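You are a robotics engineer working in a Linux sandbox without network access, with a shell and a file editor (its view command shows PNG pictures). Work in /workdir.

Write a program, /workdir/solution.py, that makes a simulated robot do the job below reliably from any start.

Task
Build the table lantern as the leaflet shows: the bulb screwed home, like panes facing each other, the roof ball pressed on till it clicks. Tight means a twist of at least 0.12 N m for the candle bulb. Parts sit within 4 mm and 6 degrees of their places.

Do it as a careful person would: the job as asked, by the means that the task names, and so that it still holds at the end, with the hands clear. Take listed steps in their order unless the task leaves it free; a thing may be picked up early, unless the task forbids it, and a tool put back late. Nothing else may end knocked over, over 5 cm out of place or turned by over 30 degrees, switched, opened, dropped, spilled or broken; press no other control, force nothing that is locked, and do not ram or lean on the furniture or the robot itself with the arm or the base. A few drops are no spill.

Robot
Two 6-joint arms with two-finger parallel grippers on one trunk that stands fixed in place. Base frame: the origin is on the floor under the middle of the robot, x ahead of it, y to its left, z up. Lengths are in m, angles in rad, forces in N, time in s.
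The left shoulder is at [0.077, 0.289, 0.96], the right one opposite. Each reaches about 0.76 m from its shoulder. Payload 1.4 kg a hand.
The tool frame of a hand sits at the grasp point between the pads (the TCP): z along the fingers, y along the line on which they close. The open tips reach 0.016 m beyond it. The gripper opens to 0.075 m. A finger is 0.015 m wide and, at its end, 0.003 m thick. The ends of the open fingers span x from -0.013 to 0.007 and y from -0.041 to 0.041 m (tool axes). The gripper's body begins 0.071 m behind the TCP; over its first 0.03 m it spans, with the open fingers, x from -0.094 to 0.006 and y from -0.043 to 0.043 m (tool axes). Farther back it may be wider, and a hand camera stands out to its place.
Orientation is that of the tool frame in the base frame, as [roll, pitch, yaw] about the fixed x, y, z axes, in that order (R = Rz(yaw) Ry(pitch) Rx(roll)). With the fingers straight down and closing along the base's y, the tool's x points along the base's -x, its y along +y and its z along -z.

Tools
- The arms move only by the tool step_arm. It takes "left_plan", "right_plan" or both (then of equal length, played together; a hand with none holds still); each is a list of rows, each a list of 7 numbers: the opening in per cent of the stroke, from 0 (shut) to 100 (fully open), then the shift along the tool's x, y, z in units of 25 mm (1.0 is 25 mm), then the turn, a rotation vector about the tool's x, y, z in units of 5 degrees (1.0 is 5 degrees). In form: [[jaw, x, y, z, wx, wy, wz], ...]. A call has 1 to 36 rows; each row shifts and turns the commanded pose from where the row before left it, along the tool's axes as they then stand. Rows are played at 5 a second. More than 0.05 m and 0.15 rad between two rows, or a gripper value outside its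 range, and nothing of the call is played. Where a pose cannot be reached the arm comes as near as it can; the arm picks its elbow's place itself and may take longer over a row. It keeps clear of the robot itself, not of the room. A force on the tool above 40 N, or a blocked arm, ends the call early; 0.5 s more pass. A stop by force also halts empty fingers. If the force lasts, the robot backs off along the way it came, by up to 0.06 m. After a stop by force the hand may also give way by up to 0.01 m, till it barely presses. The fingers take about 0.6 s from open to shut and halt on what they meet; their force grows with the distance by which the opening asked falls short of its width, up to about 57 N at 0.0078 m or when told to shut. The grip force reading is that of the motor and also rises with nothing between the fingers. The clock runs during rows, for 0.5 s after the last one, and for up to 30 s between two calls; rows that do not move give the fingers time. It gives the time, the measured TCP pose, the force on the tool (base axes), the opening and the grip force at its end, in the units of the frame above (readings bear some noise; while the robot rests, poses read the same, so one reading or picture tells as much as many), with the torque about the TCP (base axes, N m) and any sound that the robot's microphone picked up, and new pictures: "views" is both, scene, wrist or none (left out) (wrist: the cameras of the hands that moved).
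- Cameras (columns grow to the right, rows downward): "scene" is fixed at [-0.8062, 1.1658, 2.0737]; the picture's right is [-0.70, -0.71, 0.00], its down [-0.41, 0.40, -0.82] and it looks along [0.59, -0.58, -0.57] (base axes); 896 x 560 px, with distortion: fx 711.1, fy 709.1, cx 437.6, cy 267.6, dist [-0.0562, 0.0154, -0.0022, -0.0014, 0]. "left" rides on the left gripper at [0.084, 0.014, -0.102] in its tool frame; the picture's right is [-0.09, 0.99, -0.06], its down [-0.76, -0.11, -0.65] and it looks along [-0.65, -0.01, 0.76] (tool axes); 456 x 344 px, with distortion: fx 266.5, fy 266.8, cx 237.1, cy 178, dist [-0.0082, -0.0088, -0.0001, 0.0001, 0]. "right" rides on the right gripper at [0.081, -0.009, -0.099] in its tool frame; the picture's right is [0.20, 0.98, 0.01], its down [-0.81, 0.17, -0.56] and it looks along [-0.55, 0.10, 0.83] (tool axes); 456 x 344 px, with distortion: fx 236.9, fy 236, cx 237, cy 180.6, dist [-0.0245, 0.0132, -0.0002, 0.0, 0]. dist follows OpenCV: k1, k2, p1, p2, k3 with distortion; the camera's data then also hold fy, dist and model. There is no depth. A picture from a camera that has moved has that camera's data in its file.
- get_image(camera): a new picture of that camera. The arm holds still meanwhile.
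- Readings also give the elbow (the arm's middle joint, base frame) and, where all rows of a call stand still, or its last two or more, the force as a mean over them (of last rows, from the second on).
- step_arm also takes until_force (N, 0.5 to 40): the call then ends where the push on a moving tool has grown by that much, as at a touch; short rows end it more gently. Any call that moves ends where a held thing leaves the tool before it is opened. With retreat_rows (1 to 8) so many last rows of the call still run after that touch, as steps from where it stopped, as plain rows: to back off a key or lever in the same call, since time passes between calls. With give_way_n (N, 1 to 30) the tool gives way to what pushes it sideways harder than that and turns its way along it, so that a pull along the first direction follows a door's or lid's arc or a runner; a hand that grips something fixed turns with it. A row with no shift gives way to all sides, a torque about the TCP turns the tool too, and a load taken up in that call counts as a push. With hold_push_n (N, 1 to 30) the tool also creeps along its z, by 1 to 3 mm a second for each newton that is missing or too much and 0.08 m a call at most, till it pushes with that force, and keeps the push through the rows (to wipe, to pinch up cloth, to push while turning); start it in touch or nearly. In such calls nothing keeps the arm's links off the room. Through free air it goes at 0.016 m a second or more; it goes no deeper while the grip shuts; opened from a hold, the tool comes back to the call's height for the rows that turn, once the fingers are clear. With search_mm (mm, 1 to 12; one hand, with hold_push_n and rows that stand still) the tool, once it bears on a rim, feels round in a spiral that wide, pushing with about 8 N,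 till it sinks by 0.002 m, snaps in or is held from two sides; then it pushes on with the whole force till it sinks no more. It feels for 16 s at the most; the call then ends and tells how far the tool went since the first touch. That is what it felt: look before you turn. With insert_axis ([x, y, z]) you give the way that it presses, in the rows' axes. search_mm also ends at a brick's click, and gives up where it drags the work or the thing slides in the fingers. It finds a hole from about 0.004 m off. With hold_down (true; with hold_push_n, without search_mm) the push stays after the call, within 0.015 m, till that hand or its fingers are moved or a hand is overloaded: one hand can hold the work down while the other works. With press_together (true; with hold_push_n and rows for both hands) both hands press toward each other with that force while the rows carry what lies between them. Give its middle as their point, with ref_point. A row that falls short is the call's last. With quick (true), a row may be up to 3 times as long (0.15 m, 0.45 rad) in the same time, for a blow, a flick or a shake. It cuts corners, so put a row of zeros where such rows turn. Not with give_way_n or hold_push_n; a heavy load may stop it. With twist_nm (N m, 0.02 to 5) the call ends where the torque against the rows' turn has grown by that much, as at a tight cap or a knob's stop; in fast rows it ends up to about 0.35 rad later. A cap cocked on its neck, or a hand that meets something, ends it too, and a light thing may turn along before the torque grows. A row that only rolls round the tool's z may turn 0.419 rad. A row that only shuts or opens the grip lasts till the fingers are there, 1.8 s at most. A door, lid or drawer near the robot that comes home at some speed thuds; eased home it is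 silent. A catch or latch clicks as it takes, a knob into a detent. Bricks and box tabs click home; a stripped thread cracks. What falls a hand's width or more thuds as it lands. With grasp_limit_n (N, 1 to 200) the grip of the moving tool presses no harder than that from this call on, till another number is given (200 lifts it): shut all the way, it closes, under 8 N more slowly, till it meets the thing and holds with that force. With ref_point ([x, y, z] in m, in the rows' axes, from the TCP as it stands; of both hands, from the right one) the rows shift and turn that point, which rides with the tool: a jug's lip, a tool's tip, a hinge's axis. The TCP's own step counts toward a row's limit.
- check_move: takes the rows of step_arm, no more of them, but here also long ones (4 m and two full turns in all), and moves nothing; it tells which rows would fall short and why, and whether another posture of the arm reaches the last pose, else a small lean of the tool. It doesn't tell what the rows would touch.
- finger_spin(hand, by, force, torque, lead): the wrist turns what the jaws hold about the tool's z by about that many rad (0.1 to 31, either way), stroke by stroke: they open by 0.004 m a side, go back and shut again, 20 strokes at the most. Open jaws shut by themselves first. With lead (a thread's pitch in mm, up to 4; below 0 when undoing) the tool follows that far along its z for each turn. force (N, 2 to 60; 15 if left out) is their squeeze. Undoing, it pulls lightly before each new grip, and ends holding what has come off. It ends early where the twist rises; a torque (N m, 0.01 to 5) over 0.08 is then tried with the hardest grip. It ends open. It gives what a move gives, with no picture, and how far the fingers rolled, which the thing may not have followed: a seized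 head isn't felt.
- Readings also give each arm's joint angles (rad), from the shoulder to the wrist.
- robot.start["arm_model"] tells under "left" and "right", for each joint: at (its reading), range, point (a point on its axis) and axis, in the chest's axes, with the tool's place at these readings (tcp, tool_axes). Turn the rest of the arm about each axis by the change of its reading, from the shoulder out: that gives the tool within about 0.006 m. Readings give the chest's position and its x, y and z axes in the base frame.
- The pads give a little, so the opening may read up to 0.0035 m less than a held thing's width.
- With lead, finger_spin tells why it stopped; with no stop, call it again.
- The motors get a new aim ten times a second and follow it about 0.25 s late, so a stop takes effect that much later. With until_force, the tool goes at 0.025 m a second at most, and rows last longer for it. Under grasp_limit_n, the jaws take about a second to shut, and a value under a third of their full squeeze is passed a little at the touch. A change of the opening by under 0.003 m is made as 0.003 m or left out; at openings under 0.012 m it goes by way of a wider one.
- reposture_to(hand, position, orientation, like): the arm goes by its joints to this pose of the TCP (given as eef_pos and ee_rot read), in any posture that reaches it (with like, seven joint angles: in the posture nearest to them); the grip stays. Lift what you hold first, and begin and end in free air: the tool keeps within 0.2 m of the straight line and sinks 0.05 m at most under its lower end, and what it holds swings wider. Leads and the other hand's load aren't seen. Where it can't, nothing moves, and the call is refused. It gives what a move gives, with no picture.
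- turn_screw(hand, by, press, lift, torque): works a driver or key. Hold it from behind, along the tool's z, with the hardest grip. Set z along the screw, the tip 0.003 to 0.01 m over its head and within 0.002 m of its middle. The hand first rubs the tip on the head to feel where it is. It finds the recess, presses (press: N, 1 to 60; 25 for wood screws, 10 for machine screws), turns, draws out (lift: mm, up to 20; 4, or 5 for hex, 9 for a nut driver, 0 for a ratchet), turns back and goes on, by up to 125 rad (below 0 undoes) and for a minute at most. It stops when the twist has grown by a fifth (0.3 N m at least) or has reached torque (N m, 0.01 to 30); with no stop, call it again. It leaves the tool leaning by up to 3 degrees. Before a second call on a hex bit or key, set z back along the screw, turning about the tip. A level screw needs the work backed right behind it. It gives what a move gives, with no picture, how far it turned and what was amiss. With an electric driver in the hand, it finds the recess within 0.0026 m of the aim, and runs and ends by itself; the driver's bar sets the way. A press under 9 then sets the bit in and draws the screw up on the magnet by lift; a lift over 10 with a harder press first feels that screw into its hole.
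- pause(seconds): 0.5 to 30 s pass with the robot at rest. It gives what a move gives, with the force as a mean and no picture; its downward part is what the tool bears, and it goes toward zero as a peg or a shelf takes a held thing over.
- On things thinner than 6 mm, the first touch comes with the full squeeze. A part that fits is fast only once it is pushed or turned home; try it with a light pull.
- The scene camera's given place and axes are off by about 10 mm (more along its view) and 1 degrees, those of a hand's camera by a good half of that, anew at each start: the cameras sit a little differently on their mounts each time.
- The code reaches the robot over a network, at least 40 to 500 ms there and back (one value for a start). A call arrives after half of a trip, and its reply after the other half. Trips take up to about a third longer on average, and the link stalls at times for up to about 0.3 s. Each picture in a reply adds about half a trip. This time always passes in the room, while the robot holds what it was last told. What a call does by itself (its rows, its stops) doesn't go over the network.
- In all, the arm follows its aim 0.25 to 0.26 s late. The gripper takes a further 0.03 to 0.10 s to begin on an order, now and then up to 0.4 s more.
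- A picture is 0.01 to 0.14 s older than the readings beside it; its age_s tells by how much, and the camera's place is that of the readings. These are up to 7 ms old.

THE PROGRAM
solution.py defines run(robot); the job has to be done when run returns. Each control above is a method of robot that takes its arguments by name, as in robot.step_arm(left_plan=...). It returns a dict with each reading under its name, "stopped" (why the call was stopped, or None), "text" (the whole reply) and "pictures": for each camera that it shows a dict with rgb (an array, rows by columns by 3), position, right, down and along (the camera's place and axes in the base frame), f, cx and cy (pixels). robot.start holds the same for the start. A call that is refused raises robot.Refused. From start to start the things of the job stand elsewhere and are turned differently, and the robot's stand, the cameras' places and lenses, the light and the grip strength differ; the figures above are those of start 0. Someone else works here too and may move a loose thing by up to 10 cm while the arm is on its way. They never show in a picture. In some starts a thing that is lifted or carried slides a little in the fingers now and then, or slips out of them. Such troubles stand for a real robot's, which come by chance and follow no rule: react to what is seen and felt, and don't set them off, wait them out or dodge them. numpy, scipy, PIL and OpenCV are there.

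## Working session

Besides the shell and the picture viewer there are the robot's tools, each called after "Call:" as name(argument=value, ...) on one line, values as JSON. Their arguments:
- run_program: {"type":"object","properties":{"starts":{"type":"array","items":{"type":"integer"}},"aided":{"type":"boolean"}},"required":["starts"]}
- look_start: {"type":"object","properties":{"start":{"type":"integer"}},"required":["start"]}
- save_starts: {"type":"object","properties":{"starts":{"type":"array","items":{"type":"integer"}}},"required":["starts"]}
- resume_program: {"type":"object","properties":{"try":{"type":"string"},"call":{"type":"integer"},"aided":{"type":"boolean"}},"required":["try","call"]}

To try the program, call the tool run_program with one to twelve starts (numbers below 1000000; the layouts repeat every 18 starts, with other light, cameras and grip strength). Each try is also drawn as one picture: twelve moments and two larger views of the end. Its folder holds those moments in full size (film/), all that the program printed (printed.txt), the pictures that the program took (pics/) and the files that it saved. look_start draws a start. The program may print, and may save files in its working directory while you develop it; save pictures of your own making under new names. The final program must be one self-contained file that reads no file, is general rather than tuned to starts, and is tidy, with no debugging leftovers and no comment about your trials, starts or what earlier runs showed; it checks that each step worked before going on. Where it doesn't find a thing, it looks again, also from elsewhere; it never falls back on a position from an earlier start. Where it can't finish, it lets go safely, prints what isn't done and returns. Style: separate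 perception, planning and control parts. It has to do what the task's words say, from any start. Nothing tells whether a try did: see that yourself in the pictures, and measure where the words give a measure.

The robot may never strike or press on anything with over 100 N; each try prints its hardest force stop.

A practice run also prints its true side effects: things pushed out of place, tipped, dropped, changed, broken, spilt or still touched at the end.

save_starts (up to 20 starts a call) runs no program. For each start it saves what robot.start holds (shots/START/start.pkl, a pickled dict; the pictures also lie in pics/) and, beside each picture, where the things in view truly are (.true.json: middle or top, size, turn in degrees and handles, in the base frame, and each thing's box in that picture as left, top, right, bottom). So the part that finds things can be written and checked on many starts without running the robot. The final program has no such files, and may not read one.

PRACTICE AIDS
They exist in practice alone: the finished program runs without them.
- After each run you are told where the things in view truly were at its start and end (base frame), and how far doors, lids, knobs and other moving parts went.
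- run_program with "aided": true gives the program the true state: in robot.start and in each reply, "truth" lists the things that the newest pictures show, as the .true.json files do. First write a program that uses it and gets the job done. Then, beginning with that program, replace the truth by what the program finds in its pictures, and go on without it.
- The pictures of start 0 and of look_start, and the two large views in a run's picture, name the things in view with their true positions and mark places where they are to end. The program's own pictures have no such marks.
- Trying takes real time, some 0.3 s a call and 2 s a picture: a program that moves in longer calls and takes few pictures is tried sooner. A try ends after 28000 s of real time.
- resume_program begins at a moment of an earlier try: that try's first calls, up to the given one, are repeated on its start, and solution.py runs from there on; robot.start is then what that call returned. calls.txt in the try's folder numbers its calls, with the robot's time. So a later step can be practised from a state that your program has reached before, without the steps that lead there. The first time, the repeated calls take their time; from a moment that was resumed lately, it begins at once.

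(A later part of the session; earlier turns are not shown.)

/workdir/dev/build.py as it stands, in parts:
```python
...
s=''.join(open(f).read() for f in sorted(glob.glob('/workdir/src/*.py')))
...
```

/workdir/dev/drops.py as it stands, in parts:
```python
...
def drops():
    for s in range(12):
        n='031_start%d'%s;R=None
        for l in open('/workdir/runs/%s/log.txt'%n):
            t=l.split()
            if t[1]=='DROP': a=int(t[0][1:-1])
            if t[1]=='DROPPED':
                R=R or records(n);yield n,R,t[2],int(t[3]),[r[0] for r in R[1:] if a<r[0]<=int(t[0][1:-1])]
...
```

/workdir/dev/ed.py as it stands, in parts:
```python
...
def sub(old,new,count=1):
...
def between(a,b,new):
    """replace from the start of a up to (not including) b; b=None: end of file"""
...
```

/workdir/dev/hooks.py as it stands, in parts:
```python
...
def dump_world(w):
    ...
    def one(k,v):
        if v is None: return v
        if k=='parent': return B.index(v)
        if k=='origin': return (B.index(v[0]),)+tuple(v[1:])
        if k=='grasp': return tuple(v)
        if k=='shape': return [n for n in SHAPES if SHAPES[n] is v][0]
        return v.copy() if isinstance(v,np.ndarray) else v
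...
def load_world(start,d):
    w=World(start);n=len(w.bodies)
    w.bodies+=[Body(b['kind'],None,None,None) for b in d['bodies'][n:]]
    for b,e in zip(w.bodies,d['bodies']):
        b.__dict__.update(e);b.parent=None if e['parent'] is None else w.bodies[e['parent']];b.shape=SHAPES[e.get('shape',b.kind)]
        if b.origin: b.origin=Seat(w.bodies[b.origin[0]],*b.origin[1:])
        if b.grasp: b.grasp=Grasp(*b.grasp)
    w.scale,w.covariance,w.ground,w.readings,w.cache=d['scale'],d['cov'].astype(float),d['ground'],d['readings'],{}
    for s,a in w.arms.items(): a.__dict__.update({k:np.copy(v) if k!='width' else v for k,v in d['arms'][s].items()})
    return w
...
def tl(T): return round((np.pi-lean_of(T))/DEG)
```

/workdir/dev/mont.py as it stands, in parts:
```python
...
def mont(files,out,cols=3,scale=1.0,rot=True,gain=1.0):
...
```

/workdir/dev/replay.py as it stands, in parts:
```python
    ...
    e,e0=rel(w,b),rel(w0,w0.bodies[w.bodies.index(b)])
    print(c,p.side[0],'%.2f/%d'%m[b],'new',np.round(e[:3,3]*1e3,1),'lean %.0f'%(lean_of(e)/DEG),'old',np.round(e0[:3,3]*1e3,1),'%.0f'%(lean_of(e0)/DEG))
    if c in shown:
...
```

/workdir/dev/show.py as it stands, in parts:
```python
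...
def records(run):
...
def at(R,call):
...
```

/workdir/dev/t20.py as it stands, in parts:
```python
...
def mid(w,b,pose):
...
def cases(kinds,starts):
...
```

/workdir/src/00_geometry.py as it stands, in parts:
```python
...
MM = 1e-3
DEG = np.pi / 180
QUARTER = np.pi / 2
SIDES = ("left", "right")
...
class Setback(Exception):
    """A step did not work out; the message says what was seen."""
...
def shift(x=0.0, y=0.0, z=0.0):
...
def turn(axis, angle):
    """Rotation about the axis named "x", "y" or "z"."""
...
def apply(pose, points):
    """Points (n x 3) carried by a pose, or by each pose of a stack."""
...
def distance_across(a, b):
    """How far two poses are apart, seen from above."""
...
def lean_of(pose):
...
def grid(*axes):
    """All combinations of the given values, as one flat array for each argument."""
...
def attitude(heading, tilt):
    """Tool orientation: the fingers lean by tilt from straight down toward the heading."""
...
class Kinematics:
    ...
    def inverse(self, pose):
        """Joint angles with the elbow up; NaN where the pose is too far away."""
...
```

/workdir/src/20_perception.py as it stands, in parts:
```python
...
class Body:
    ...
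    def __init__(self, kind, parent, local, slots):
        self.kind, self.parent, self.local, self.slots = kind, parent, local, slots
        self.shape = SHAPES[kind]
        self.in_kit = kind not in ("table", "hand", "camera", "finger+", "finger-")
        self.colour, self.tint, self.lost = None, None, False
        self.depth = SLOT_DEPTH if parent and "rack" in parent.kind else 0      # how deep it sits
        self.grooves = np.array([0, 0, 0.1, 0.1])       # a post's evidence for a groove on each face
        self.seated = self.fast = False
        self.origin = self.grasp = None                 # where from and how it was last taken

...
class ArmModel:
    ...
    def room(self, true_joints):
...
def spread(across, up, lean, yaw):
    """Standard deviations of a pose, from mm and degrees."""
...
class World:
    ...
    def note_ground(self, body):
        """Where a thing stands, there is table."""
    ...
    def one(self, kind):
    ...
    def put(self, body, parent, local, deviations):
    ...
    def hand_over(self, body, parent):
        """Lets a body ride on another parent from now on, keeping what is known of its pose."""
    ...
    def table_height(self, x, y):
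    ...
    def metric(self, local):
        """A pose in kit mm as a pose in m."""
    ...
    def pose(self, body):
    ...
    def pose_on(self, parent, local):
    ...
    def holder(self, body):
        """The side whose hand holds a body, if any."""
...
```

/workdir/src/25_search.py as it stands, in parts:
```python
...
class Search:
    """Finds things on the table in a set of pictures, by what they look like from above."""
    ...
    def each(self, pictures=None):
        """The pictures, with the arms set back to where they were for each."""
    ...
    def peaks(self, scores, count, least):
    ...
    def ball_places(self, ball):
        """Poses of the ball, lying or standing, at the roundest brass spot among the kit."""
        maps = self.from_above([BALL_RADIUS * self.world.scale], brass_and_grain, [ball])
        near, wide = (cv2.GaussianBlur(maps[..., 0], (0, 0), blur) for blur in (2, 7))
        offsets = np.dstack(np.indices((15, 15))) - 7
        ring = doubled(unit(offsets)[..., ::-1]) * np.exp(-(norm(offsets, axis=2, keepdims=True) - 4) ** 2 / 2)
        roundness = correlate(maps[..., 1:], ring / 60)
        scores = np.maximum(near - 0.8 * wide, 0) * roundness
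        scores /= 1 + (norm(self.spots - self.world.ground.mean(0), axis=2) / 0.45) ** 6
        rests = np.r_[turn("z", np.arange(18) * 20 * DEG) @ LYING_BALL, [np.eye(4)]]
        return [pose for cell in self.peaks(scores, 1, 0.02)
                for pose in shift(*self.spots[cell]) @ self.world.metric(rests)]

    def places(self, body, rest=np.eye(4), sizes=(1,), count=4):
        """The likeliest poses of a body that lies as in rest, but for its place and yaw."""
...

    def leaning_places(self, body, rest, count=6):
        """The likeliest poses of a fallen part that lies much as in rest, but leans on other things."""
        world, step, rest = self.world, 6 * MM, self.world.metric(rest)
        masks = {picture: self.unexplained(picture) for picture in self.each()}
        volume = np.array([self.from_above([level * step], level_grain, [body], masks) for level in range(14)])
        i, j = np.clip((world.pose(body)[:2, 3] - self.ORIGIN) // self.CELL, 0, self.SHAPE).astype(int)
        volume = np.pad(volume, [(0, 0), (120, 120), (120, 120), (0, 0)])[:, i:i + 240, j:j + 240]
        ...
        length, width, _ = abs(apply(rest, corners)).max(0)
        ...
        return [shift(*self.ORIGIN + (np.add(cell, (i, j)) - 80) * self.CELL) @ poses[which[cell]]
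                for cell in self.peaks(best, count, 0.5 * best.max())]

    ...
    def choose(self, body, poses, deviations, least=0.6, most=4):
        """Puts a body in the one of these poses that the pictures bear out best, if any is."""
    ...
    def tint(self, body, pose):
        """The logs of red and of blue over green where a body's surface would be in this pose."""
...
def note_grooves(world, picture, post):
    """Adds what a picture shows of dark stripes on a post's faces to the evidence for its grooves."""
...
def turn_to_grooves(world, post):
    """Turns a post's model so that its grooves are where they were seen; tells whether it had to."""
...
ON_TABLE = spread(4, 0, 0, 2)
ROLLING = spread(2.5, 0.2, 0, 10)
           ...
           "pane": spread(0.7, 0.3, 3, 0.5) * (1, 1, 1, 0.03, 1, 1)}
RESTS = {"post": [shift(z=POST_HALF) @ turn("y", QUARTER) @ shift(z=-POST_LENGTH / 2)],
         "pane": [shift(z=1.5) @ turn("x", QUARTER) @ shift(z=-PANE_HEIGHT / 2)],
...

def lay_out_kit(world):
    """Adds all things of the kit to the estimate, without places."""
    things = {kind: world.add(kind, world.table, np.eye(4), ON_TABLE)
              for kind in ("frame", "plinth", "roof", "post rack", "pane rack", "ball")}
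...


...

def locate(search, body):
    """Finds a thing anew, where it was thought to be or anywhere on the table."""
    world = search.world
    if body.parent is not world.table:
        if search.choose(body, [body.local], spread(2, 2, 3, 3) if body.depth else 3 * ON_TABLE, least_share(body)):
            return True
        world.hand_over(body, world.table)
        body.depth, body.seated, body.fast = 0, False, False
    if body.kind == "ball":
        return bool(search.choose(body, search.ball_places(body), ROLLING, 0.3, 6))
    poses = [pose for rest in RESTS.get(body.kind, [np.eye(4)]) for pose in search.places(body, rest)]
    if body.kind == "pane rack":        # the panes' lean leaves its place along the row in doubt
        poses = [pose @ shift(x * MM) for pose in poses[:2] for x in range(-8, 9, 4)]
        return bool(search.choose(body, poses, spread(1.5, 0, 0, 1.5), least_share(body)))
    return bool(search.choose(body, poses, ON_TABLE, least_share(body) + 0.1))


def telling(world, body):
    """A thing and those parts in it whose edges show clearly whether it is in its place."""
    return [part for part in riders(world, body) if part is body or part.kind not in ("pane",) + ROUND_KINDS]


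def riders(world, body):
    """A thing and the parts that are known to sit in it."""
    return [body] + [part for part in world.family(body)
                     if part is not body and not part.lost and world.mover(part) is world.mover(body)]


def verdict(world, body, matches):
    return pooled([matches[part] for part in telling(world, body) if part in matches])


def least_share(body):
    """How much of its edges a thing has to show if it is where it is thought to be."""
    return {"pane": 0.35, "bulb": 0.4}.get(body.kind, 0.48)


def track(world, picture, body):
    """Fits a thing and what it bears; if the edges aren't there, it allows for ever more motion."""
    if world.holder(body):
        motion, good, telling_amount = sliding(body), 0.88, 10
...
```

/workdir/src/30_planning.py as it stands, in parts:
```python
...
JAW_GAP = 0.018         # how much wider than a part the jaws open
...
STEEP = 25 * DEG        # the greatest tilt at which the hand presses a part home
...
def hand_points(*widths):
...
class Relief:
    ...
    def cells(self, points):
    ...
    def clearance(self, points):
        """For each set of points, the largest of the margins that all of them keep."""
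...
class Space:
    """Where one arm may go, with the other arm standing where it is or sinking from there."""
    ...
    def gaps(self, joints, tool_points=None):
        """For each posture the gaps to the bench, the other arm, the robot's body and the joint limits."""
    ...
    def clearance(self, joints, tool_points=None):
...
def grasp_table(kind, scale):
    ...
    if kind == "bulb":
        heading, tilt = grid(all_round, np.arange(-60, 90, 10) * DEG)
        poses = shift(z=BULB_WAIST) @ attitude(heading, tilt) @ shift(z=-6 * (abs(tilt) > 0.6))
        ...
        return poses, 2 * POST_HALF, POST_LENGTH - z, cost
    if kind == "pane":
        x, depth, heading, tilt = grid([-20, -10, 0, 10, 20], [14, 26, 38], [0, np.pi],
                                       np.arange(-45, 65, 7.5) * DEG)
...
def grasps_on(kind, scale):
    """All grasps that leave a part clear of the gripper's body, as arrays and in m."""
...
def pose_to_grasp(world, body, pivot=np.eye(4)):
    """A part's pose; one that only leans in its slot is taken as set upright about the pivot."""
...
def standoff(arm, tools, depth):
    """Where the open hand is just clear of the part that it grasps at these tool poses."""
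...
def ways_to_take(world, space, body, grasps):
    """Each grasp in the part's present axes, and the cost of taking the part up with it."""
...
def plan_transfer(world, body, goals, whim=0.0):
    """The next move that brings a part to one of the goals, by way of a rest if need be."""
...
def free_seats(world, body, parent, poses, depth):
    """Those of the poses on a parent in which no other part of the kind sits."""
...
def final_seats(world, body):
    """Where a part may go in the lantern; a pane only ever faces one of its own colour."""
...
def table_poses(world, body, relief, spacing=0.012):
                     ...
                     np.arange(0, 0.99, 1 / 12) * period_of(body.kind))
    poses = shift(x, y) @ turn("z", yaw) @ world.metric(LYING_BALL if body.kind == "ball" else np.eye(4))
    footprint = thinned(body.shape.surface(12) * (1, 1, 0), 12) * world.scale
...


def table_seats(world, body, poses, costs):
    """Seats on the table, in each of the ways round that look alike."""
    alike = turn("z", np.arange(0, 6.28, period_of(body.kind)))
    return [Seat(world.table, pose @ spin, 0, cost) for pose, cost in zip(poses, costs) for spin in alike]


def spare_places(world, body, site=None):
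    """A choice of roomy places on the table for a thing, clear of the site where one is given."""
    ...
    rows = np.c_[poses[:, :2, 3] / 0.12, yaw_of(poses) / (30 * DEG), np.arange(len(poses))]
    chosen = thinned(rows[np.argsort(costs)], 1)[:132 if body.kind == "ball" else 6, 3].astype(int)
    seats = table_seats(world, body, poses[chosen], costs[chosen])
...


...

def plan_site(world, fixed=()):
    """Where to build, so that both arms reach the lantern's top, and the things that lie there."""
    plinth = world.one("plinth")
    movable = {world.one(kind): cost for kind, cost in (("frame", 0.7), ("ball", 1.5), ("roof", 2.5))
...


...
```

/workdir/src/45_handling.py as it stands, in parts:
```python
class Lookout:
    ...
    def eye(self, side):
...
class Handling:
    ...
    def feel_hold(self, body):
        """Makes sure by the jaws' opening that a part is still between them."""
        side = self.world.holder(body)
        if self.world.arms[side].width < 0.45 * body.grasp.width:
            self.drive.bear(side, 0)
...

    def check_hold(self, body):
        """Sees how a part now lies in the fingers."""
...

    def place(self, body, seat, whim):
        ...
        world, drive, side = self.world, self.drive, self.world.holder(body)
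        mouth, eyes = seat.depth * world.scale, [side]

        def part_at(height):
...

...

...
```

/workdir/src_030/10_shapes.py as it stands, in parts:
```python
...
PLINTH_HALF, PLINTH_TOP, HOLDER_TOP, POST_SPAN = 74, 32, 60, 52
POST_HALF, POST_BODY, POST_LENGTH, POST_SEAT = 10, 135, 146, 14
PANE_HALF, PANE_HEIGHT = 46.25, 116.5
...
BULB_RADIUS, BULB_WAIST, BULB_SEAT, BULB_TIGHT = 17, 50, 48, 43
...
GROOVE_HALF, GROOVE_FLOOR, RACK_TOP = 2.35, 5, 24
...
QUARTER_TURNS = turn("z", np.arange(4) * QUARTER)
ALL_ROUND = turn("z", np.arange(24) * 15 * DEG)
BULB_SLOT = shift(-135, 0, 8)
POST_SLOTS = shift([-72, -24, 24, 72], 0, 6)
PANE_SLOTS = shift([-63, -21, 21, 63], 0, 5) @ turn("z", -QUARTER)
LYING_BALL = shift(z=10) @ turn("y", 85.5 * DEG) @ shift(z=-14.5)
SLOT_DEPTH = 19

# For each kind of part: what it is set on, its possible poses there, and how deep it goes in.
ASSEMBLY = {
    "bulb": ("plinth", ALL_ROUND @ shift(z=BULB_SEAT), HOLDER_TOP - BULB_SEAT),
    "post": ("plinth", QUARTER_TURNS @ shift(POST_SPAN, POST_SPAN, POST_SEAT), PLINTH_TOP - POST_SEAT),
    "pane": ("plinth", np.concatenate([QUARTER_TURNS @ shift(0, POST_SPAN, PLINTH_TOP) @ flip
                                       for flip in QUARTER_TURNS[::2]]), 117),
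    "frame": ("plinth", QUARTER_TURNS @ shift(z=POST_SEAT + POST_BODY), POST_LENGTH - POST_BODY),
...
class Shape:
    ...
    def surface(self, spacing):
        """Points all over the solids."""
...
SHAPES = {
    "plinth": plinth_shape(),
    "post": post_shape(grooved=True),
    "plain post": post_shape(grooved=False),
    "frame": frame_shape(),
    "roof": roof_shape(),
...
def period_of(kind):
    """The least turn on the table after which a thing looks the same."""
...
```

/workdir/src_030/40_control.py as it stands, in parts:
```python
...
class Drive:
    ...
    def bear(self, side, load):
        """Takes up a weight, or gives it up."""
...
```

```bash
cd /workdir/dev && cat > e10.py <<'EOF'
from ed import *
between('RESTS = {"post"','\n\ndef lay_out_kit','''ON_ITS_SIDE = {"post": shift(z=POST_HALF) @ turn("y", QUARTER) @ shift(z=-POST_LENGTH / 2),
               "pane": shift(z=1.5) @ turn("x", QUARTER) @ shift(z=-PANE_HEIGHT / 2),
               "bulb": shift(z=16) @ turn("y", 76 * DEG) @ shift(z=-42)}
''')
between('def locate(search, body):','def telling(world','''def locate(search, body):
    """Finds a thing anew, where it was thought to be or anywhere on the table."""
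    world, least = search.world, least_share(body)
    play = spread(2, 2, 3, 3) if body.depth else 3 * ON_TABLE
    if body.parent is not world.table and search.choose(body, [body.local], play, least):
        return True
    world.hand_over(body, world.table)
    body.depth, body.seated, body.fast = 0, False, False
    if body.kind == "ball":
        return search.choose(body, search.ball_places(body), ROLLING, 0.3, 6) > 0
    if body.kind in ON_ITS_SIDE:
        return find_fallen(search, body)
    rests = shift(z=[0, PLINTH_TOP] if body.kind == "frame" else [0])
    poses = [pose for rest in rests for pose in search.places(body, rest)]
    if body.kind == "pane rack":        # the panes' lean leaves its place along the row in doubt
        poses = [pose @ shift(x * MM) for pose in poses[:2] for x in range(-8, 9, 4)]
        return search.choose(body, poses, spread(1.5, 0, 0, 1.5), least) > 0
    return (search.choose(body, poses, ON_TABLE, least + 0.1) > 0
            or body.origin is not None and find_fallen(search, body))


def find_fallen(search, body):
    """Finds a part that lies on its side or leans on other things, by its edges and its tint."""
    world = search.world
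    least, tint_play = {"pane": (0.58, 0.45), "bulb": (0.35, 0.15)}.get(body.kind, (0.62, 0.2))
    if body.kind == "post":
        body.shape, body.grooves = SHAPES["plain post"], np.zeros(4)
    poses = search.leaning_places(body, ON_ITS_SIDE.get(body.kind, np.eye(4)))
    if body.kind == "post":
        poses += [end_for_end(world, pose, POST_BODY) for pose in poses] + search.places(body)
    poses = [pose for pose in poses
             if norm(search.tint(body, world.pose_on(world.table, pose)) - body.tint) < tint_play]
    if not search.choose(body, poses, spread(3, 3, 3, 3), least):
        return False
    if body.kind == "pane" and body.local[2, 2] < 0:
        world.put(body, world.table, end_for_end(world, body.local, PANE_HEIGHT), spread(1, 1, 1, 1))
    for picture in search.each() if body.kind == "post" else ():
        note_grooves(world, picture, body)
    return True


def end_for_end(world, pose, length):
    return pose @ shift(z=length * world.scale) @ turn("y", np.pi)


''')
sub('def leaning_places(self, body, rest, count=6):','def leaning_places(self, body, rest):')
sub('for cell in self.peaks(best, count, 0.5 * best.max())]','for cell in self.peaks(best, 10, 0.5 * best.max())]')
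sub('''        self.origin = self.grasp = None                 # where from and how it was last taken''','''        self.origin = self.goal = self.grasp = None     # where from, where to and how it was last taken''')
between('''        side = self.world.holder(body)
        if self.world.arms[side].width < 0.45''','''    def check_hold''','''        world, side = self.world, self.world.holder(body)
        if world.arms[side].width < 0.45 * body.grasp.width:
            self.drive.bear(side, 0)
            world.hand_over(body, world.table)
            for seat in filter(None, (body.goal, body.origin)):
                if distance_across(world.pose(body), world.pose_on(seat.parent, seat.local)) < 0.02:
                    world.put(body, seat.parent, seat.local, np.zeros(6))
                    body.depth = seat.depth
            body.lost = True
            raise Setback("the %s slipped out of the fingers" % body.kind)

''')
sub('''        mouth, eyes = seat.depth * world.scale, [side]
''','''        mouth, eyes, body.goal = seat.depth * world.scale, [side], seat
''')
EOF
python e10.py && cat lib.py drops.py && cat > t22.py <<'EOF'
from t20 import *
for n,w,b,P,t,c in cases(sys.argv[1],eval(sys.argv[2])):
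    R=records('031_start'+n);w0=at(R,R[11][0])[0];b0=w0.bodies[w.bodies.index(b)];b.tint=Search(w0,[at(R,r[0])[1] for r in R[1:11]]).tint(b0,w0.pose(b0))
    t0=time.time();ok=locate(Search(w,P[:3]),b);stage=1
    if not ok: ok=locate(Search(w,P),b);stage=2
    t1=time.time()-t0;e=norm(mid(w,b,w.pose(b))-c)*1e3;pl=''
    if ok and e<15:
        w.note_ground(b)
        if b.kind=='post': turn_to_grooves(w,b)
        pl=[round(ways_to_take(w,Space(w,s,[b],alone=True),b,grasps_on(b.kind,round(w.scale,6))).cost.min(),1) for s in SIDES]
        pickle.dump((R[0][1],dump_world(w),w.bodies.index(b)),open('worlds/drop_%s_%s.pkl'%(b.kind,n),'wb'))
    print(n,b.kind,t['tilt'],ok,stage,'%.0fs'%t1,'err %.0f'%e,'lean %.0f'%(lean_of(w.pose(b))/DEG),np.round(c,2),pl,b.grooves if b.kind=='post' else '',flush=True)
EOF
python build.py dev; (python t22.py pane,post,bulb,frame,roof "range(6)" > o1.txt 2>&1 & python t22.py pane,post,bulb,frame,roof "range(6,12)" > o2.txt 2>&1; wait); sort -k2,2 -s o1.txt o2.txt
```

```text
import glob,sys,os,pickle,time
os.environ.setdefault('OPENBLAS_NUM_THREADS','1')
sys.path.insert(0,'/workdir/dev')
for f in sorted(glob.glob('/workdir/src/*.py')): exec(compile(open(f).read(),f,'exec'))
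from mont import mont
np.set_printoptions(precision=2,suppress=True,linewidth=170)
def draw(w,pic,z=2,bodies=None,crop=None):
    im=cv2.resize((255*(pic.rgb/255)**0.7).astype(np.uint8),None,fx=z,fy=z,interpolation=cv2.INTER_CUBIC)
    m=w.marks(pic,bodies or w.bodies)
    if m:
        for p in w.predict(pic,m)[0]: cv2.circle(im,tuple(int(x) for x in np.round(((p+0.5)*z-0.5)*8)),5,(0,255,255),-1,cv2.LINE_AA,3)
    if crop is not None: im=cv2.getRectSubPix(im,(int(crop[2]*z),int(crop[3]*z)),(crop[0]*z,crop[1]*z))
    return im[::-1,::-1].copy()
def pics_of(w,replies):
    return [Picture(s,r['pictures'][s],{h:a.read(r) for h,a in w.arms.items()}) for r in replies for s in SIDES if s in r.get('pictures',{})]
from show import *
import re
def drops():
    for s in range(12):
        n='031_start%d'%s;R=None
        for l in open('/workdir/runs/%s/log.txt'%n):
            t=l.split()
            if t[1]=='DROP': a=int(t[0][1:-1])
            if t[1]=='DROPPED':
                R=R or records(n);yield n,R,t[2],int(t[3]),[r[0] for r in R[1:] if a<r[0]<=int(t[0][1:-1])]
def truth(R,w,b,calls):
    others=[w.pose_on(o,shift(z=60))[:3,3] for o in w.all(b.kind) if o is not b]
    T=[t for r in R[1:] if r[0]>=calls[0] for t in r[1]['truth'] if t['name'] in('lantern pane','grooved post','candle bulb','copper roof','top frame') and b.kind in t['name'] and (t['tilt']>8 or all(norm(t['centre']-o)>0.03 for o in others))]
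    return T[0] if T else None
if __name__=='__main__':
    ims=[]
    for n,R,kind,i,calls in drops():
        if kind not in sys.argv[1]: continue
        w,p,r=after_at(R,calls[-1]);t=truth(R,w,w.bodies[i],calls)
        print(n[9:],kind,t and (t['tilt'],'moved %.2f'%norm((t['centre']-w.pose(w.bodies[i])[:3,3])[:2])),end='; ')
        im=draw(w,p,0.7,bodies=[w.table]);cv2.putText(im,n[9:],(5,20),0,0.6,(255,255,0),2);ims.append(im)
    mont(ims,'/workdir/dev/a.png',4,1,rot=False)
2711 lines
3 bulb 97 True 1 2s err 33 lean 49 [ 0.44 -0.07  0.75]  
5 bulb 97 True 1 2s err 8 lean 67 [0.31 0.04 0.76] [np.float64(inf), np.float64(inf)] 
6 bulb 80 False 2 5s err 273 lean 1 [0.21 0.36 0.75]  
10 bulb 97 True 1 2s err 3 lean 99 [0.36 0.08 0.75] [np.float64(inf), np.float64(3.6)] 
0 frame 14 True 1 1s err 189 lean 1 [ 0.38 -0.02  0.76]  
1 frame 0 True 1 1s err 5 lean 1 [ 0.27 -0.07  0.74] [np.float64(1.0), np.float64(1.2)] 
9 frame 15 True 1 5s err 1 lean 14 [0.49 0.12 0.76] [np.float64(0.5), np.float64(1.3)] 
11 frame 0 True 1 1s err 5 lean 0 [ 0.37 -0.09  0.76] [np.float64(2.3), np.float64(1.2)] 
0 pane 100 True 1 3s err 225 lean 91 [0.43 0.07 0.76]  
1 pane 71 True 1 3s err 2 lean 72 [ 0.44 -0.15  0.76] [np.float64(inf), np.float64(inf)] 
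2 pane 101 True 2 7s err 14 lean 70 [0.4  0.   0.74] [np.float64(4.8), np.float64(4.6)] 
3 pane 87 True 1 4s err 5 lean 86 [ 0.53 -0.12  0.77] [np.float64(inf), np.float64(inf)] 
4 pane 90 True 1 3s err 2 lean 90 [ 0.43 -0.07  0.74] [np.float64(inf), np.float64(inf)] 
5 pane 90 False 2 7s err 111 lean 0 [ 0.37 -0.29  0.81]  
6 pane 89 True 1 3s err 4 lean 90 [ 0.33 -0.02  0.74] [np.float64(inf), np.float64(inf)] 
7 pane 82 True 1 3s err 126 lean 87 [ 0.36 -0.09  0.76]  
8 pane 50 False 2 9s err 61 lean 1 [ 0.51 -0.44  0.8 ]  
9 pane 90 True 2 9s err 4 lean 90 [ 0.24 -0.17  0.73] [np.float64(inf), np.float64(inf)] 
10 pane 90 True 1 3s err 1 lean 90 [ 0.39 -0.04  0.75] [np.float64(inf), np.float64(inf)] 
11 pane 90 True 2 7s err 3 lean 90 [ 0.51 -0.09  0.77] [np.float64(inf), np.float64(inf)] 
0 post 0 True 1 3s err 244 lean 90 [0.38 0.17 0.8 ]  [ 0.    0.   -0.32 -1.37]
1 post 0 True 2 13s err 183 lean 91 [ 0.38 -0.01  0.81]  [ 0.    0.   -4.03  0.  ]
2 post 89 True 1 3s err 5 lean 89 [0.4  0.04 0.75] [np.float64(inf), np.float64(inf)] [ 0.    0.    0.   15.21]
3 post 0 True 1 4s err 1 lean 1 [0.37 0.06 0.81] [np.float64(4.9), np.float64(inf)] [-1.8  0.   0.  15. ]
4 post 89 True 2 13s err 7 lean 93 [0.39 0.01 0.75] [np.float64(inf), np.float64(inf)] [ 0.    0.    0.   24.93]
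5 post 90 True 1 3s err 7 lean 90 [0.42 0.01 0.76] [np.float64(inf), np.float64(inf)] [ 0.    0.   10.98  0.77]
6 post 90 True 1 4s err 2 lean 90 [0.43 0.1  0.74] [np.float64(inf), np.float64(inf)] [0.  0.  7.5 0. ]
7 post 57 True 1 2s err 185 lean 0 [0.31 0.09 0.98]  [0. 0. 0. 0.]
8 post 90 True 1 4s err 13 lean 90 [ 0.46 -0.16  0.75] [np.float64(inf), np.float64(inf)] [-2.32 -0.31  0.    0.  ]
9 post 90 True 1 4s err 70 lean 92 [0.75 0.04 0.74]  [ 0.    0.   -0.89 -2.62]
10 post 90 True 1 2s err 1 lean 90 [ 0.67 -0.07  0.74] [np.float64(inf), np.float64(inf)] [-0.34 -0.7   0.    0.  ]
11 post 90 True 1 3s err 907 lean 90 [0.01 0.2  0.06]  [-4.15  0.32  0.    0.  ]
2 roof 0 True 1 1s err 3 lean 0 [ 0.33 -0.23  0.76] [np.float64(0.9), np.float64(0.6)] 
7 roof 0 True 1 1s err 6 lean 0 [ 0.24 -0.22  0.78] [np.float64(0.4), np.float64(0.6)] 
8 roof 136 False 2 10s err 1560 lean 1 [-0.83 -0.48  0.03]  
```

```bash
cd /workdir/dev && grep -n "LYING_BALL" ../src/*.py | cut -c1-170; python sum.py 030 | grep -o " po[LR][0-9]*\| bu[LR][0-9]*" | sed 's/[LR]//' | sort | uniq -c | tr '\n' ' '; cat > e10.py <<'EOF'
from ed import *
between('ON_ITS_SIDE = {"post"','\n\ndef lay_out_kit','')
sub('''LYING_BALL = shift(z=10) @ turn("y", 85.5 * DEG) @ shift(z=-14.5)
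SLOT_DEPTH = 19
''','''SLOT_DEPTH = 19
ON_ITS_SIDE = {"ball": shift(z=10) @ turn("y", 85.5 * DEG) @ shift(z=-14.5),
               "bulb": shift(z=16) @ turn("y", 86 * DEG) @ shift(z=-48),
               "post": shift(z=POST_HALF) @ turn("y", QUARTER) @ shift(z=-POST_LENGTH / 2),
               "pane": shift(z=1.5) @ turn("x", QUARTER) @ shift(z=-PANE_HEIGHT / 2)}
''')
sub('world.metric(LYING_BALL if body.kind == "ball" else np.eye(4))','world.metric(ON_ITS_SIDE.get(body.kind, np.eye(4)))')
sub('LYING_BALL','ON_ITS_SIDE["ball"]',2)
sub('[:132 if body.kind == "ball" else 6, 3]','[:132 if body.kind in ON_ITS_SIDE else 6, 3]')
sub('''    alike = turn("z", np.arange(0, 6.28, period_of(body.kind)))
''','''    alike = QUARTER_TURNS if body.kind == "post" else turn("z", np.arange(0, 6.28, period_of(body.kind)))
''')
between('''    if body.kind == "post":
        holes = {''','\n\ndef plan_site','''    home, seats = body.origin if world.holder(body) else body, []
    if body.kind == "pane":
        return [seat for flip in QUARTER_TURNS[::2]
                for seat in free_seats(world, body, world.one("pane rack"), PANE_SLOTS @ flip, SLOT_DEPTH)]
    if body.kind == "post":
        holes = {"plinth": ASSEMBLY["post"][1], "post rack": POST_SLOTS}
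        seats = [seat for kind, poses in holes.items() for spin in QUARTER_TURNS
                 for seat in free_seats(world, body, world.one(kind), poses @ spin, PLINTH_TOP - POST_SEAT)]
    if body.kind == "bulb":
        seats = free_seats(world, body, world.one("post rack"), BULB_SLOT @ ALL_ROUND, RACK_TOP - BULB_SLOT[2, 3])
    return seats if seats and home.parent is not world.table else seats + spare_places(world, body)
''')
between('''        heading, tilt = grid(all_round, np.arange(-60, 90, 10) * DEG)''','''    if kind == "pane":
        x, depth''','''        heading, tilt = grid(all_round, np.arange(-110, 120, 10) * DEG)
        poses = shift(z=BULB_WAIST) @ attitude(heading, tilt) @ shift(z=-6 * (abs(tilt) > 0.6))
        return poses, 2 * BULB_RADIUS, 39, abs(tilt) + (tilt < -0.4)
    if kind == "post":
        z, heading, tilt = grid([124, 108], squares, np.arange(-112.5, 120, 7.5) * DEG)
        shallow = abs(tilt) > np.where(z > 112, 70, 50) * DEG
        cost = 2 * np.minimum(abs(tilt - 0.1), 1) ** 2 + abs(z - 112) / 60 + 0.7 * (abs(tilt) > STEEP) + shallow
        poses = shift(z=z) @ attitude(heading, tilt) @ shift(z=-13 * shallow * MM / scale)
        return poses, 2 * POST_HALF, POST_LENGTH - z, cost
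''')
EOF
python e10.py && cat > t23.py <<'EOF'
from t20 import *
for f in sorted(glob.glob('worlds/drop_%s*.pkl'%sys.argv[1])):
    s,d,i=pickle.load(open(f,'rb'));w=load_world(s,d);b=w.bodies[i];t0=time.time()
    if b.kind=='post':
        p=w.one('plinth');out=[]
    c=[round(float(ways_to_take(w,Space(w,s,[b],alone=True),b,grasps_on(b.kind,round(w.scale,6))).cost.min()),1) for s in SIDES]
    P=w.pose(b)
    try: p=plan_transfer(w,b,final_seats(w,b));o=(round(p.cost,1),p.side,p.seat.parent.kind,'tilt',tl(p.grasp.pose))
    except Setback as e: o=None
    print(f[12:],P[:3,3],'axis',P[:3,2],'up',P[2,:3],c,o,'%.0fs'%(time.time()-t0),flush=True)
EOF
python t23.py post; python t23.py bulb
```

```text
../src/10_shapes.py:23:LYING_BALL = shift(z=10) @ turn("y", 85.5 * DEG) @ shift(z=-14.5)
../src/25_search.py:111:        rests = np.r_[turn("z", np.arange(18) * 20 * DEG) @ LYING_BALL, [np.eye(4)]]
../src/30_planning.py:441:    poses = shift(x, y) @ turn("z", yaw) @ world.metric(LYING_BALL if body.kind == "ball" else np.eye(4))
../src/30_planning.py:467:        seats += table_seats(world, body, shift(x, y) @ ALL_ROUND[::2] @ world.metric(LYING_BALL), [0.6] * 12)
      8  bu0      12  bu1       2  bu10       2  bu19       1  po0       3  po1       3  po14       8  po15       7  po22       2  po30       3  po37       4  po45       2  po6       1  po67      21  po7       3  po8 post_10.pkl [0.68 0.   0.74] axis [-0.12 -0.99 -0.  ] up [ 1.  0. -0.] [inf, inf] None 3s
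post_2.pkl [0.47 0.05 0.75] axis [-1.   -0.06  0.02] up [-0.04 -1.    0.02] [inf, inf] None 2s
post_3.pkl [0.37 0.06 0.74] axis [ 0.01 -0.    1.  ] up [-0.   -0.01  1.  ] [inf, inf] None 2s
post_4.pkl [ 0.39 -0.06  0.75] axis [-0.01  1.   -0.04] up [ 0.08 -1.   -0.04] [inf, inf] None 2s
post_5.pkl [0.34 0.01 0.76] axis [ 1.   -0.01 -0.  ] up [-1.    0.01 -0.  ] [inf, inf] None 3s
post_6.pkl [0.42 0.18 0.74] axis [ 0.15 -0.99 -0.01] up [-1.   -0.01 -0.01] [inf, inf] None 2s
post_8.pkl [ 0.51 -0.12  0.75] axis [-0.78 -0.63  0.01] up [1.   0.04 0.01] [inf, inf] None 2s
bulb_10.pkl [0.4  0.07 0.76] axis [-0.89  0.43 -0.16] up [-0.99  0.   -0.16] [4.6, 2.6] (np.float64(6.4), 'right', 'plinth', 'tilt', 80) 3s
bulb_5.pkl [0.34 0.02 0.75] axis [-0.82  0.42  0.39] up [-0.92  0.01  0.39] [inf, inf] None 3s
```

```bash
cd /workdir/dev && cat > t24.py <<'EOF'
from t20 import *
ims=[]
for f in sorted(glob.glob('worlds/drop_%s*.pkl'%sys.argv[1])):
    s,d,i=pickle.load(open(f,'rb'));w=load_world(s,d);b=w.bodies[i];G=grasps_on(b.kind,round(w.scale,6));o=[]
    for side in SIDES:
        sp=Space(w,side,[b],alone=True);arm=sp.arm;T=pose_to_grasp(w,b)@G.pose;J=arm.kinematics.inverse(T);ok=arm.room(J)>0.05
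        J2=arm.kinematics.inverse(standoff(arm,T,G.depth));ok2=ok&(arm.room(J2)>0.05)
        pts=hand_points(G.width.max()+JAW_GAP);c=sp.clearance(J[ok2],pts) if ok2.any() else np.zeros(0)
        low=(apply(T[ok2],pts)[...,2].min(1)-w.table_height(*w.pose(b)[:2,3]))*1e3 if ok2.any() else [0]
        o.append((ok.sum(),ok2.sum(),(c>0).sum(),round(max(low),1)))
    print(f[12:],[[float(x) for x in r] for r in o])
    r=sp.relief;im=np.clip((r.heights-r.table)*4000,0,255).astype(np.uint8);im=np.dstack([im]*3)
    for c in r.cells(apply(w.pose(b),b.shape.surface(6)*w.scale)): im[c[0],c[1]]=(255,0,0)
    ims.append(im[170:500,250:650][::-1,::-1].copy())
mont(ims,'a.png',4,0.7,rot=False)
EOF
python t24.py post
```

```text
post_10.pkl [[10.0, 10.0, 0.0, -32.9], [44.0, 14.0, 0.0, -33.0]]
post_2.pkl [[28.0, 28.0, 0.0, 16.7], [26.0, 24.0, 0.0, 16.7]]
post_3.pkl [[66.0, 62.0, 0.0, 117.8], [48.0, 43.0, 0.0, 117.8]]
post_4.pkl [[34.0, 33.0, 0.0, 10.1], [9.0, 9.0, 0.0, 10.0]]
post_5.pkl [[8.0, 8.0, 0.0, 5.0], [8.0, 7.0, 0.0, 5.0]]
post_6.pkl [[11.0, 11.0, 0.0, 6.6], [27.0, 17.0, 0.0, 5.9]]
post_8.pkl [[24.0, 9.0, 0.0, -30.2], [26.0, 20.0, 0.0, 7.2]]
```

View /workdir/dev/a.png

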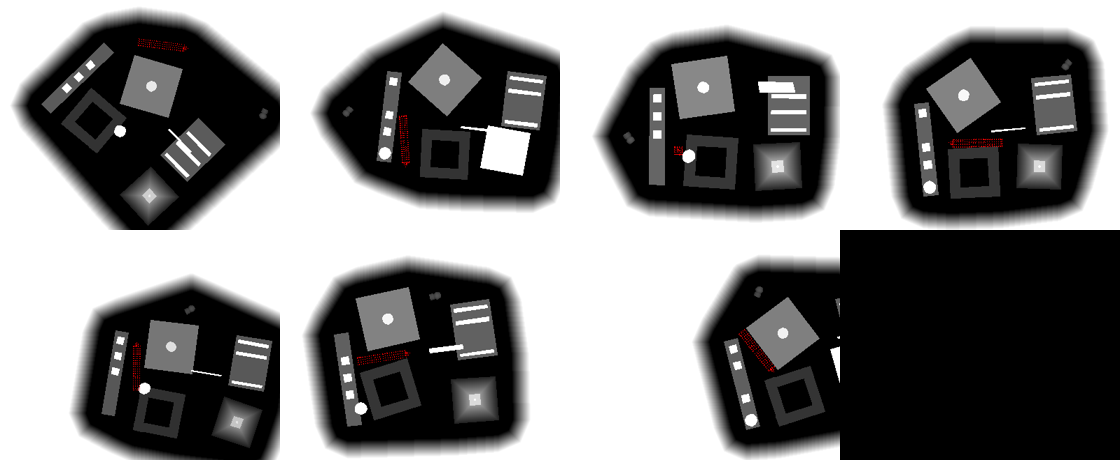

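```bash
cd /workdir/dev && sed -i 's/b=w.bodies\[i\];/b=w.bodies[i];w.bodies=[x for x in w.bodies if not x.lost or x.kind=="ball"];/' t23.py t24.py && python t23.py post; python t23.py bulb
```

```text
post_10.pkl [0.68 0.   0.74] axis [-0.12 -0.99 -0.  ] up [ 1.  0. -0.] [inf, inf] None 3s
post_2.pkl [0.47 0.05 0.75] axis [-1.   -0.06  0.02] up [-0.04 -1.    0.02] [inf, inf] None 3s
post_3.pkl [0.37 0.06 0.74] axis [ 0.01 -0.    1.  ] up [-0.   -0.01  1.  ] [0.4, 0.7] (np.float64(1.1), 'right', 'plinth', 'tilt', 22) 0s
post_4.pkl [ 0.39 -0.06  0.75] axis [-0.01  1.   -0.04] up [ 0.08 -1.   -0.04] [inf, inf] None 2s
post_5.pkl [0.34 0.01 0.76] axis [ 1.   -0.01 -0.  ] up [-1.    0.01 -0.  ] [inf, inf] None 3s
post_6.pkl [0.42 0.18 0.74] axis [ 0.15 -0.99 -0.01] up [-1.   -0.01 -0.01] [inf, inf] None 3s
post_8.pkl [ 0.51 -0.12  0.75] axis [-0.78 -0.63  0.01] up [1.   0.04 0.01] [inf, inf] None 2s
bulb_10.pkl [0.4  0.07 0.76] axis [-0.89  0.43 -0.16] up [-0.99  0.   -0.16] [4.6, 2.6] (np.float64(6.3), 'right', 'plinth', 'tilt', 80) 2s
bulb_5.pkl [0.34 0.02 0.75] axis [-0.82  0.42  0.39] up [-0.92  0.01  0.39] [4.3, 4.3] (np.float64(4.9), 'left', 'plinth', 'tilt', 60) 0s
```

```bash
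cd /workdir/dev && cat > e10.py <<'EOF'
from ed import *
sub('grid([124, 108], squares, np.arange(-112.5, 120, 7.5) * DEG)','grid([124, 108, 65], squares, np.arange(-112.5, 120, 7.5) * DEG)')
sub('abs(z - 112) / 60 + 0.7 * (abs(tilt) > STEEP) + shallow','((z - 112) / 27) ** 2 + 0.7 * (abs(tilt) > STEEP) + shallow')
EOF
python e10.py; cat > t25.py <<'EOF'
from t20 import *
for n in (2,5,6):
    s,d,i=pickle.load(open('worlds/drop_post_%d.pkl'%n,'rb'));w=load_world(s,d);b=w.bodies[i];w.bodies=[x for x in w.bodies if not x.lost or x.kind=="ball"];G=grasps_on(b.kind,round(w.scale,6))
    for side in SIDES:
        sp=Space(w,side,[b],alone=True);arm=sp.arm;T=pose_to_grasp(w,b)@G.pose;J=arm.kinematics.inverse(T);ok=arm.room(J)>0.05
        pts=hand_points(G.width.max()+JAW_GAP);Q=apply(T[ok],pts);c=sp.relief.cells(Q);h=Q[...,2]-sp.relief.heights[c[...,0],c[...,1]]
        k=h.min(1).argmax();print(n,side,'tilt',tl(T[ok][k]),h[k].min()*1e3,pts[h[k].argmin()]*1e3,sp.gaps(J[ok][k:k+1],pts)*1e3)
EOF
python t25.py; python t23.py post
```

```text
2 left tilt 29 -23.756936566564413 [110.  30. -88.] [[ 0.   24.73 24.73 30.  ]]
2 right tilt 29 -23.756936566564413 [110.  30. -88.] [[ 0.   24.72 24.72 30.  ]]
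5 left tilt 22 -3.447828295399691 [-10.   -23.03  -2.  ] [[ 0. 30. 30. 30.]]
5 right tilt 22 -3.447828295399691 [-10.   -23.03  -2.  ] [[ 0. 30. 30. 30.]]
6 left tilt 15 -1.6131216924704095 [-13.3  -22.34   7.9 ] [[ 0. 30. 30. 30.]]
6 right tilt 23 3.4802310427692884 [  2.25 -27.57 -16.17] [[ 0. 30. 30. 30.]]
post_10.pkl [0.68 0.   0.74] axis [-0.12 -0.99 -0.  ] up [ 1.  0. -0.] [inf, inf] None 3s
post_2.pkl [0.47 0.05 0.75] axis [-1.   -0.06  0.02] up [-0.04 -1.    0.02] [inf, inf] None 3s
post_3.pkl [0.37 0.06 0.74] axis [ 0.01 -0.    1.  ] up [-0.   -0.01  1.  ] [0.4, 0.7] (np.float64(1.0), 'right', 'plinth', 'tilt', 22) 0s
post_4.pkl [ 0.39 -0.06  0.75] axis [-0.01  1.   -0.04] up [ 0.08 -1.   -0.04] [inf, inf] None 3s
post_5.pkl [0.34 0.01 0.76] axis [ 1.   -0.01 -0.  ] up [-1.    0.01 -0.  ] [inf, inf] None 4s
post_6.pkl [0.42 0.18 0.74] axis [ 0.15 -0.99 -0.01] up [-1.   -0.01 -0.01] [inf, inf] None 3s
post_8.pkl [ 0.51 -0.12  0.75] axis [-0.78 -0.63  0.01] up [1.   0.04 0.01] [inf, inf] None 3s
```

```bash
cd /workdir/dev && cat > e10.py <<'EOF'
from ed import *
sub('grid([124, 108, 65], squares, np.arange(-112.5, 120, 7.5) * DEG)','grid([124, 108], squares, np.arange(-112.5, 120, 7.5) * DEG)')
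sub('((z - 112) / 27) ** 2 + 0.7 * (abs(tilt) > STEEP) + shallow','abs(z - 112) / 60 + 0.7 * (abs(tilt) > STEEP) + shallow')
EOF
python e10.py; sed -i "s/if k=='origin': return/if k in('origin','goal'): return/; s/        if b.grasp: b.grasp=Grasp/        if getattr(b,'goal',None): b.goal=Seat(w.bodies[b.goal[0]],*b.goal[1:])\n        if b.grasp: b.grasp=Grasp/" hooks.py; cd ..; python dev/build.py dev; cd dev; (timeout 500 python dry.py 3 9 > o1.txt 2>&1 & timeout 500 python dry.py 12 17 > o2.txt 2>&1; wait); cat o1.txt o2.txt | cut -c1-600; rm -rf ../src_032; cp -r ../src ../src_032; df -h /workdir | tail -1
```

```text
2714 lines
The lantern is built.
3 37s sim 1362 calls 453 frR25>pl plR30>ta frR35>ta buL0(33)>pl i13 poL14(36)>pl poL14(33)>pl poL22(33)>pl poL15(33)>pl paR30(29)>pl paR30(26)>pl paR30(33)>pl paR30(33)>pl frR15(29)>pl roR25(26)>pl views3 baL11(21)>ro baR15
The lantern is built.
9 47s sim 1468 calls 482 frL35>pl plR30>ta frR30>ta buL1(36)>pl i12 i15 poL22(29)>pl poL22(33)>pl poL37(29)>pl poL0 poL45(36)>pl poL0 paL23(29)>pl paR37(26)>pl paR30(26)>pl paR45(26)>pl frR25(29)>pl roR30(23)>pl views3 baR2(19)>ro baL5
The lantern is built.
12 51s sim 1589 calls 515 frR25>pl plR0>ta frR30>ta buL20(26)>pl i16 i11 i12 poR45(23)>pl poR7 poL45(33)>pl poR7 poR45(23)>pl poR0 poR45(33)>pl poR7 paR15(29)>pl paR30(32)>pl paR15(23)>pl paR23(29)>pl frR25(29)>pl roR40(29)>pl views3 baR12(19)>ro baR5
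The lantern is built.
17 30s sim 1384 calls 463 frL25>pl plL30>ta frL35>ta buL0(36)>pl i13 poL15(33)>pl poL22(26)>pl poL30(33)>pl poL0 poL52(BLIND)>pl poL7 paL15(29)>pl paL45(29)>pl paR45(26)>pl paR45(29)>pl frR40(26)>pl roL20(26)>pl views3 baR4(21)>ro baL10
/dev/vda        252G  5.8G   76G   8% /
```

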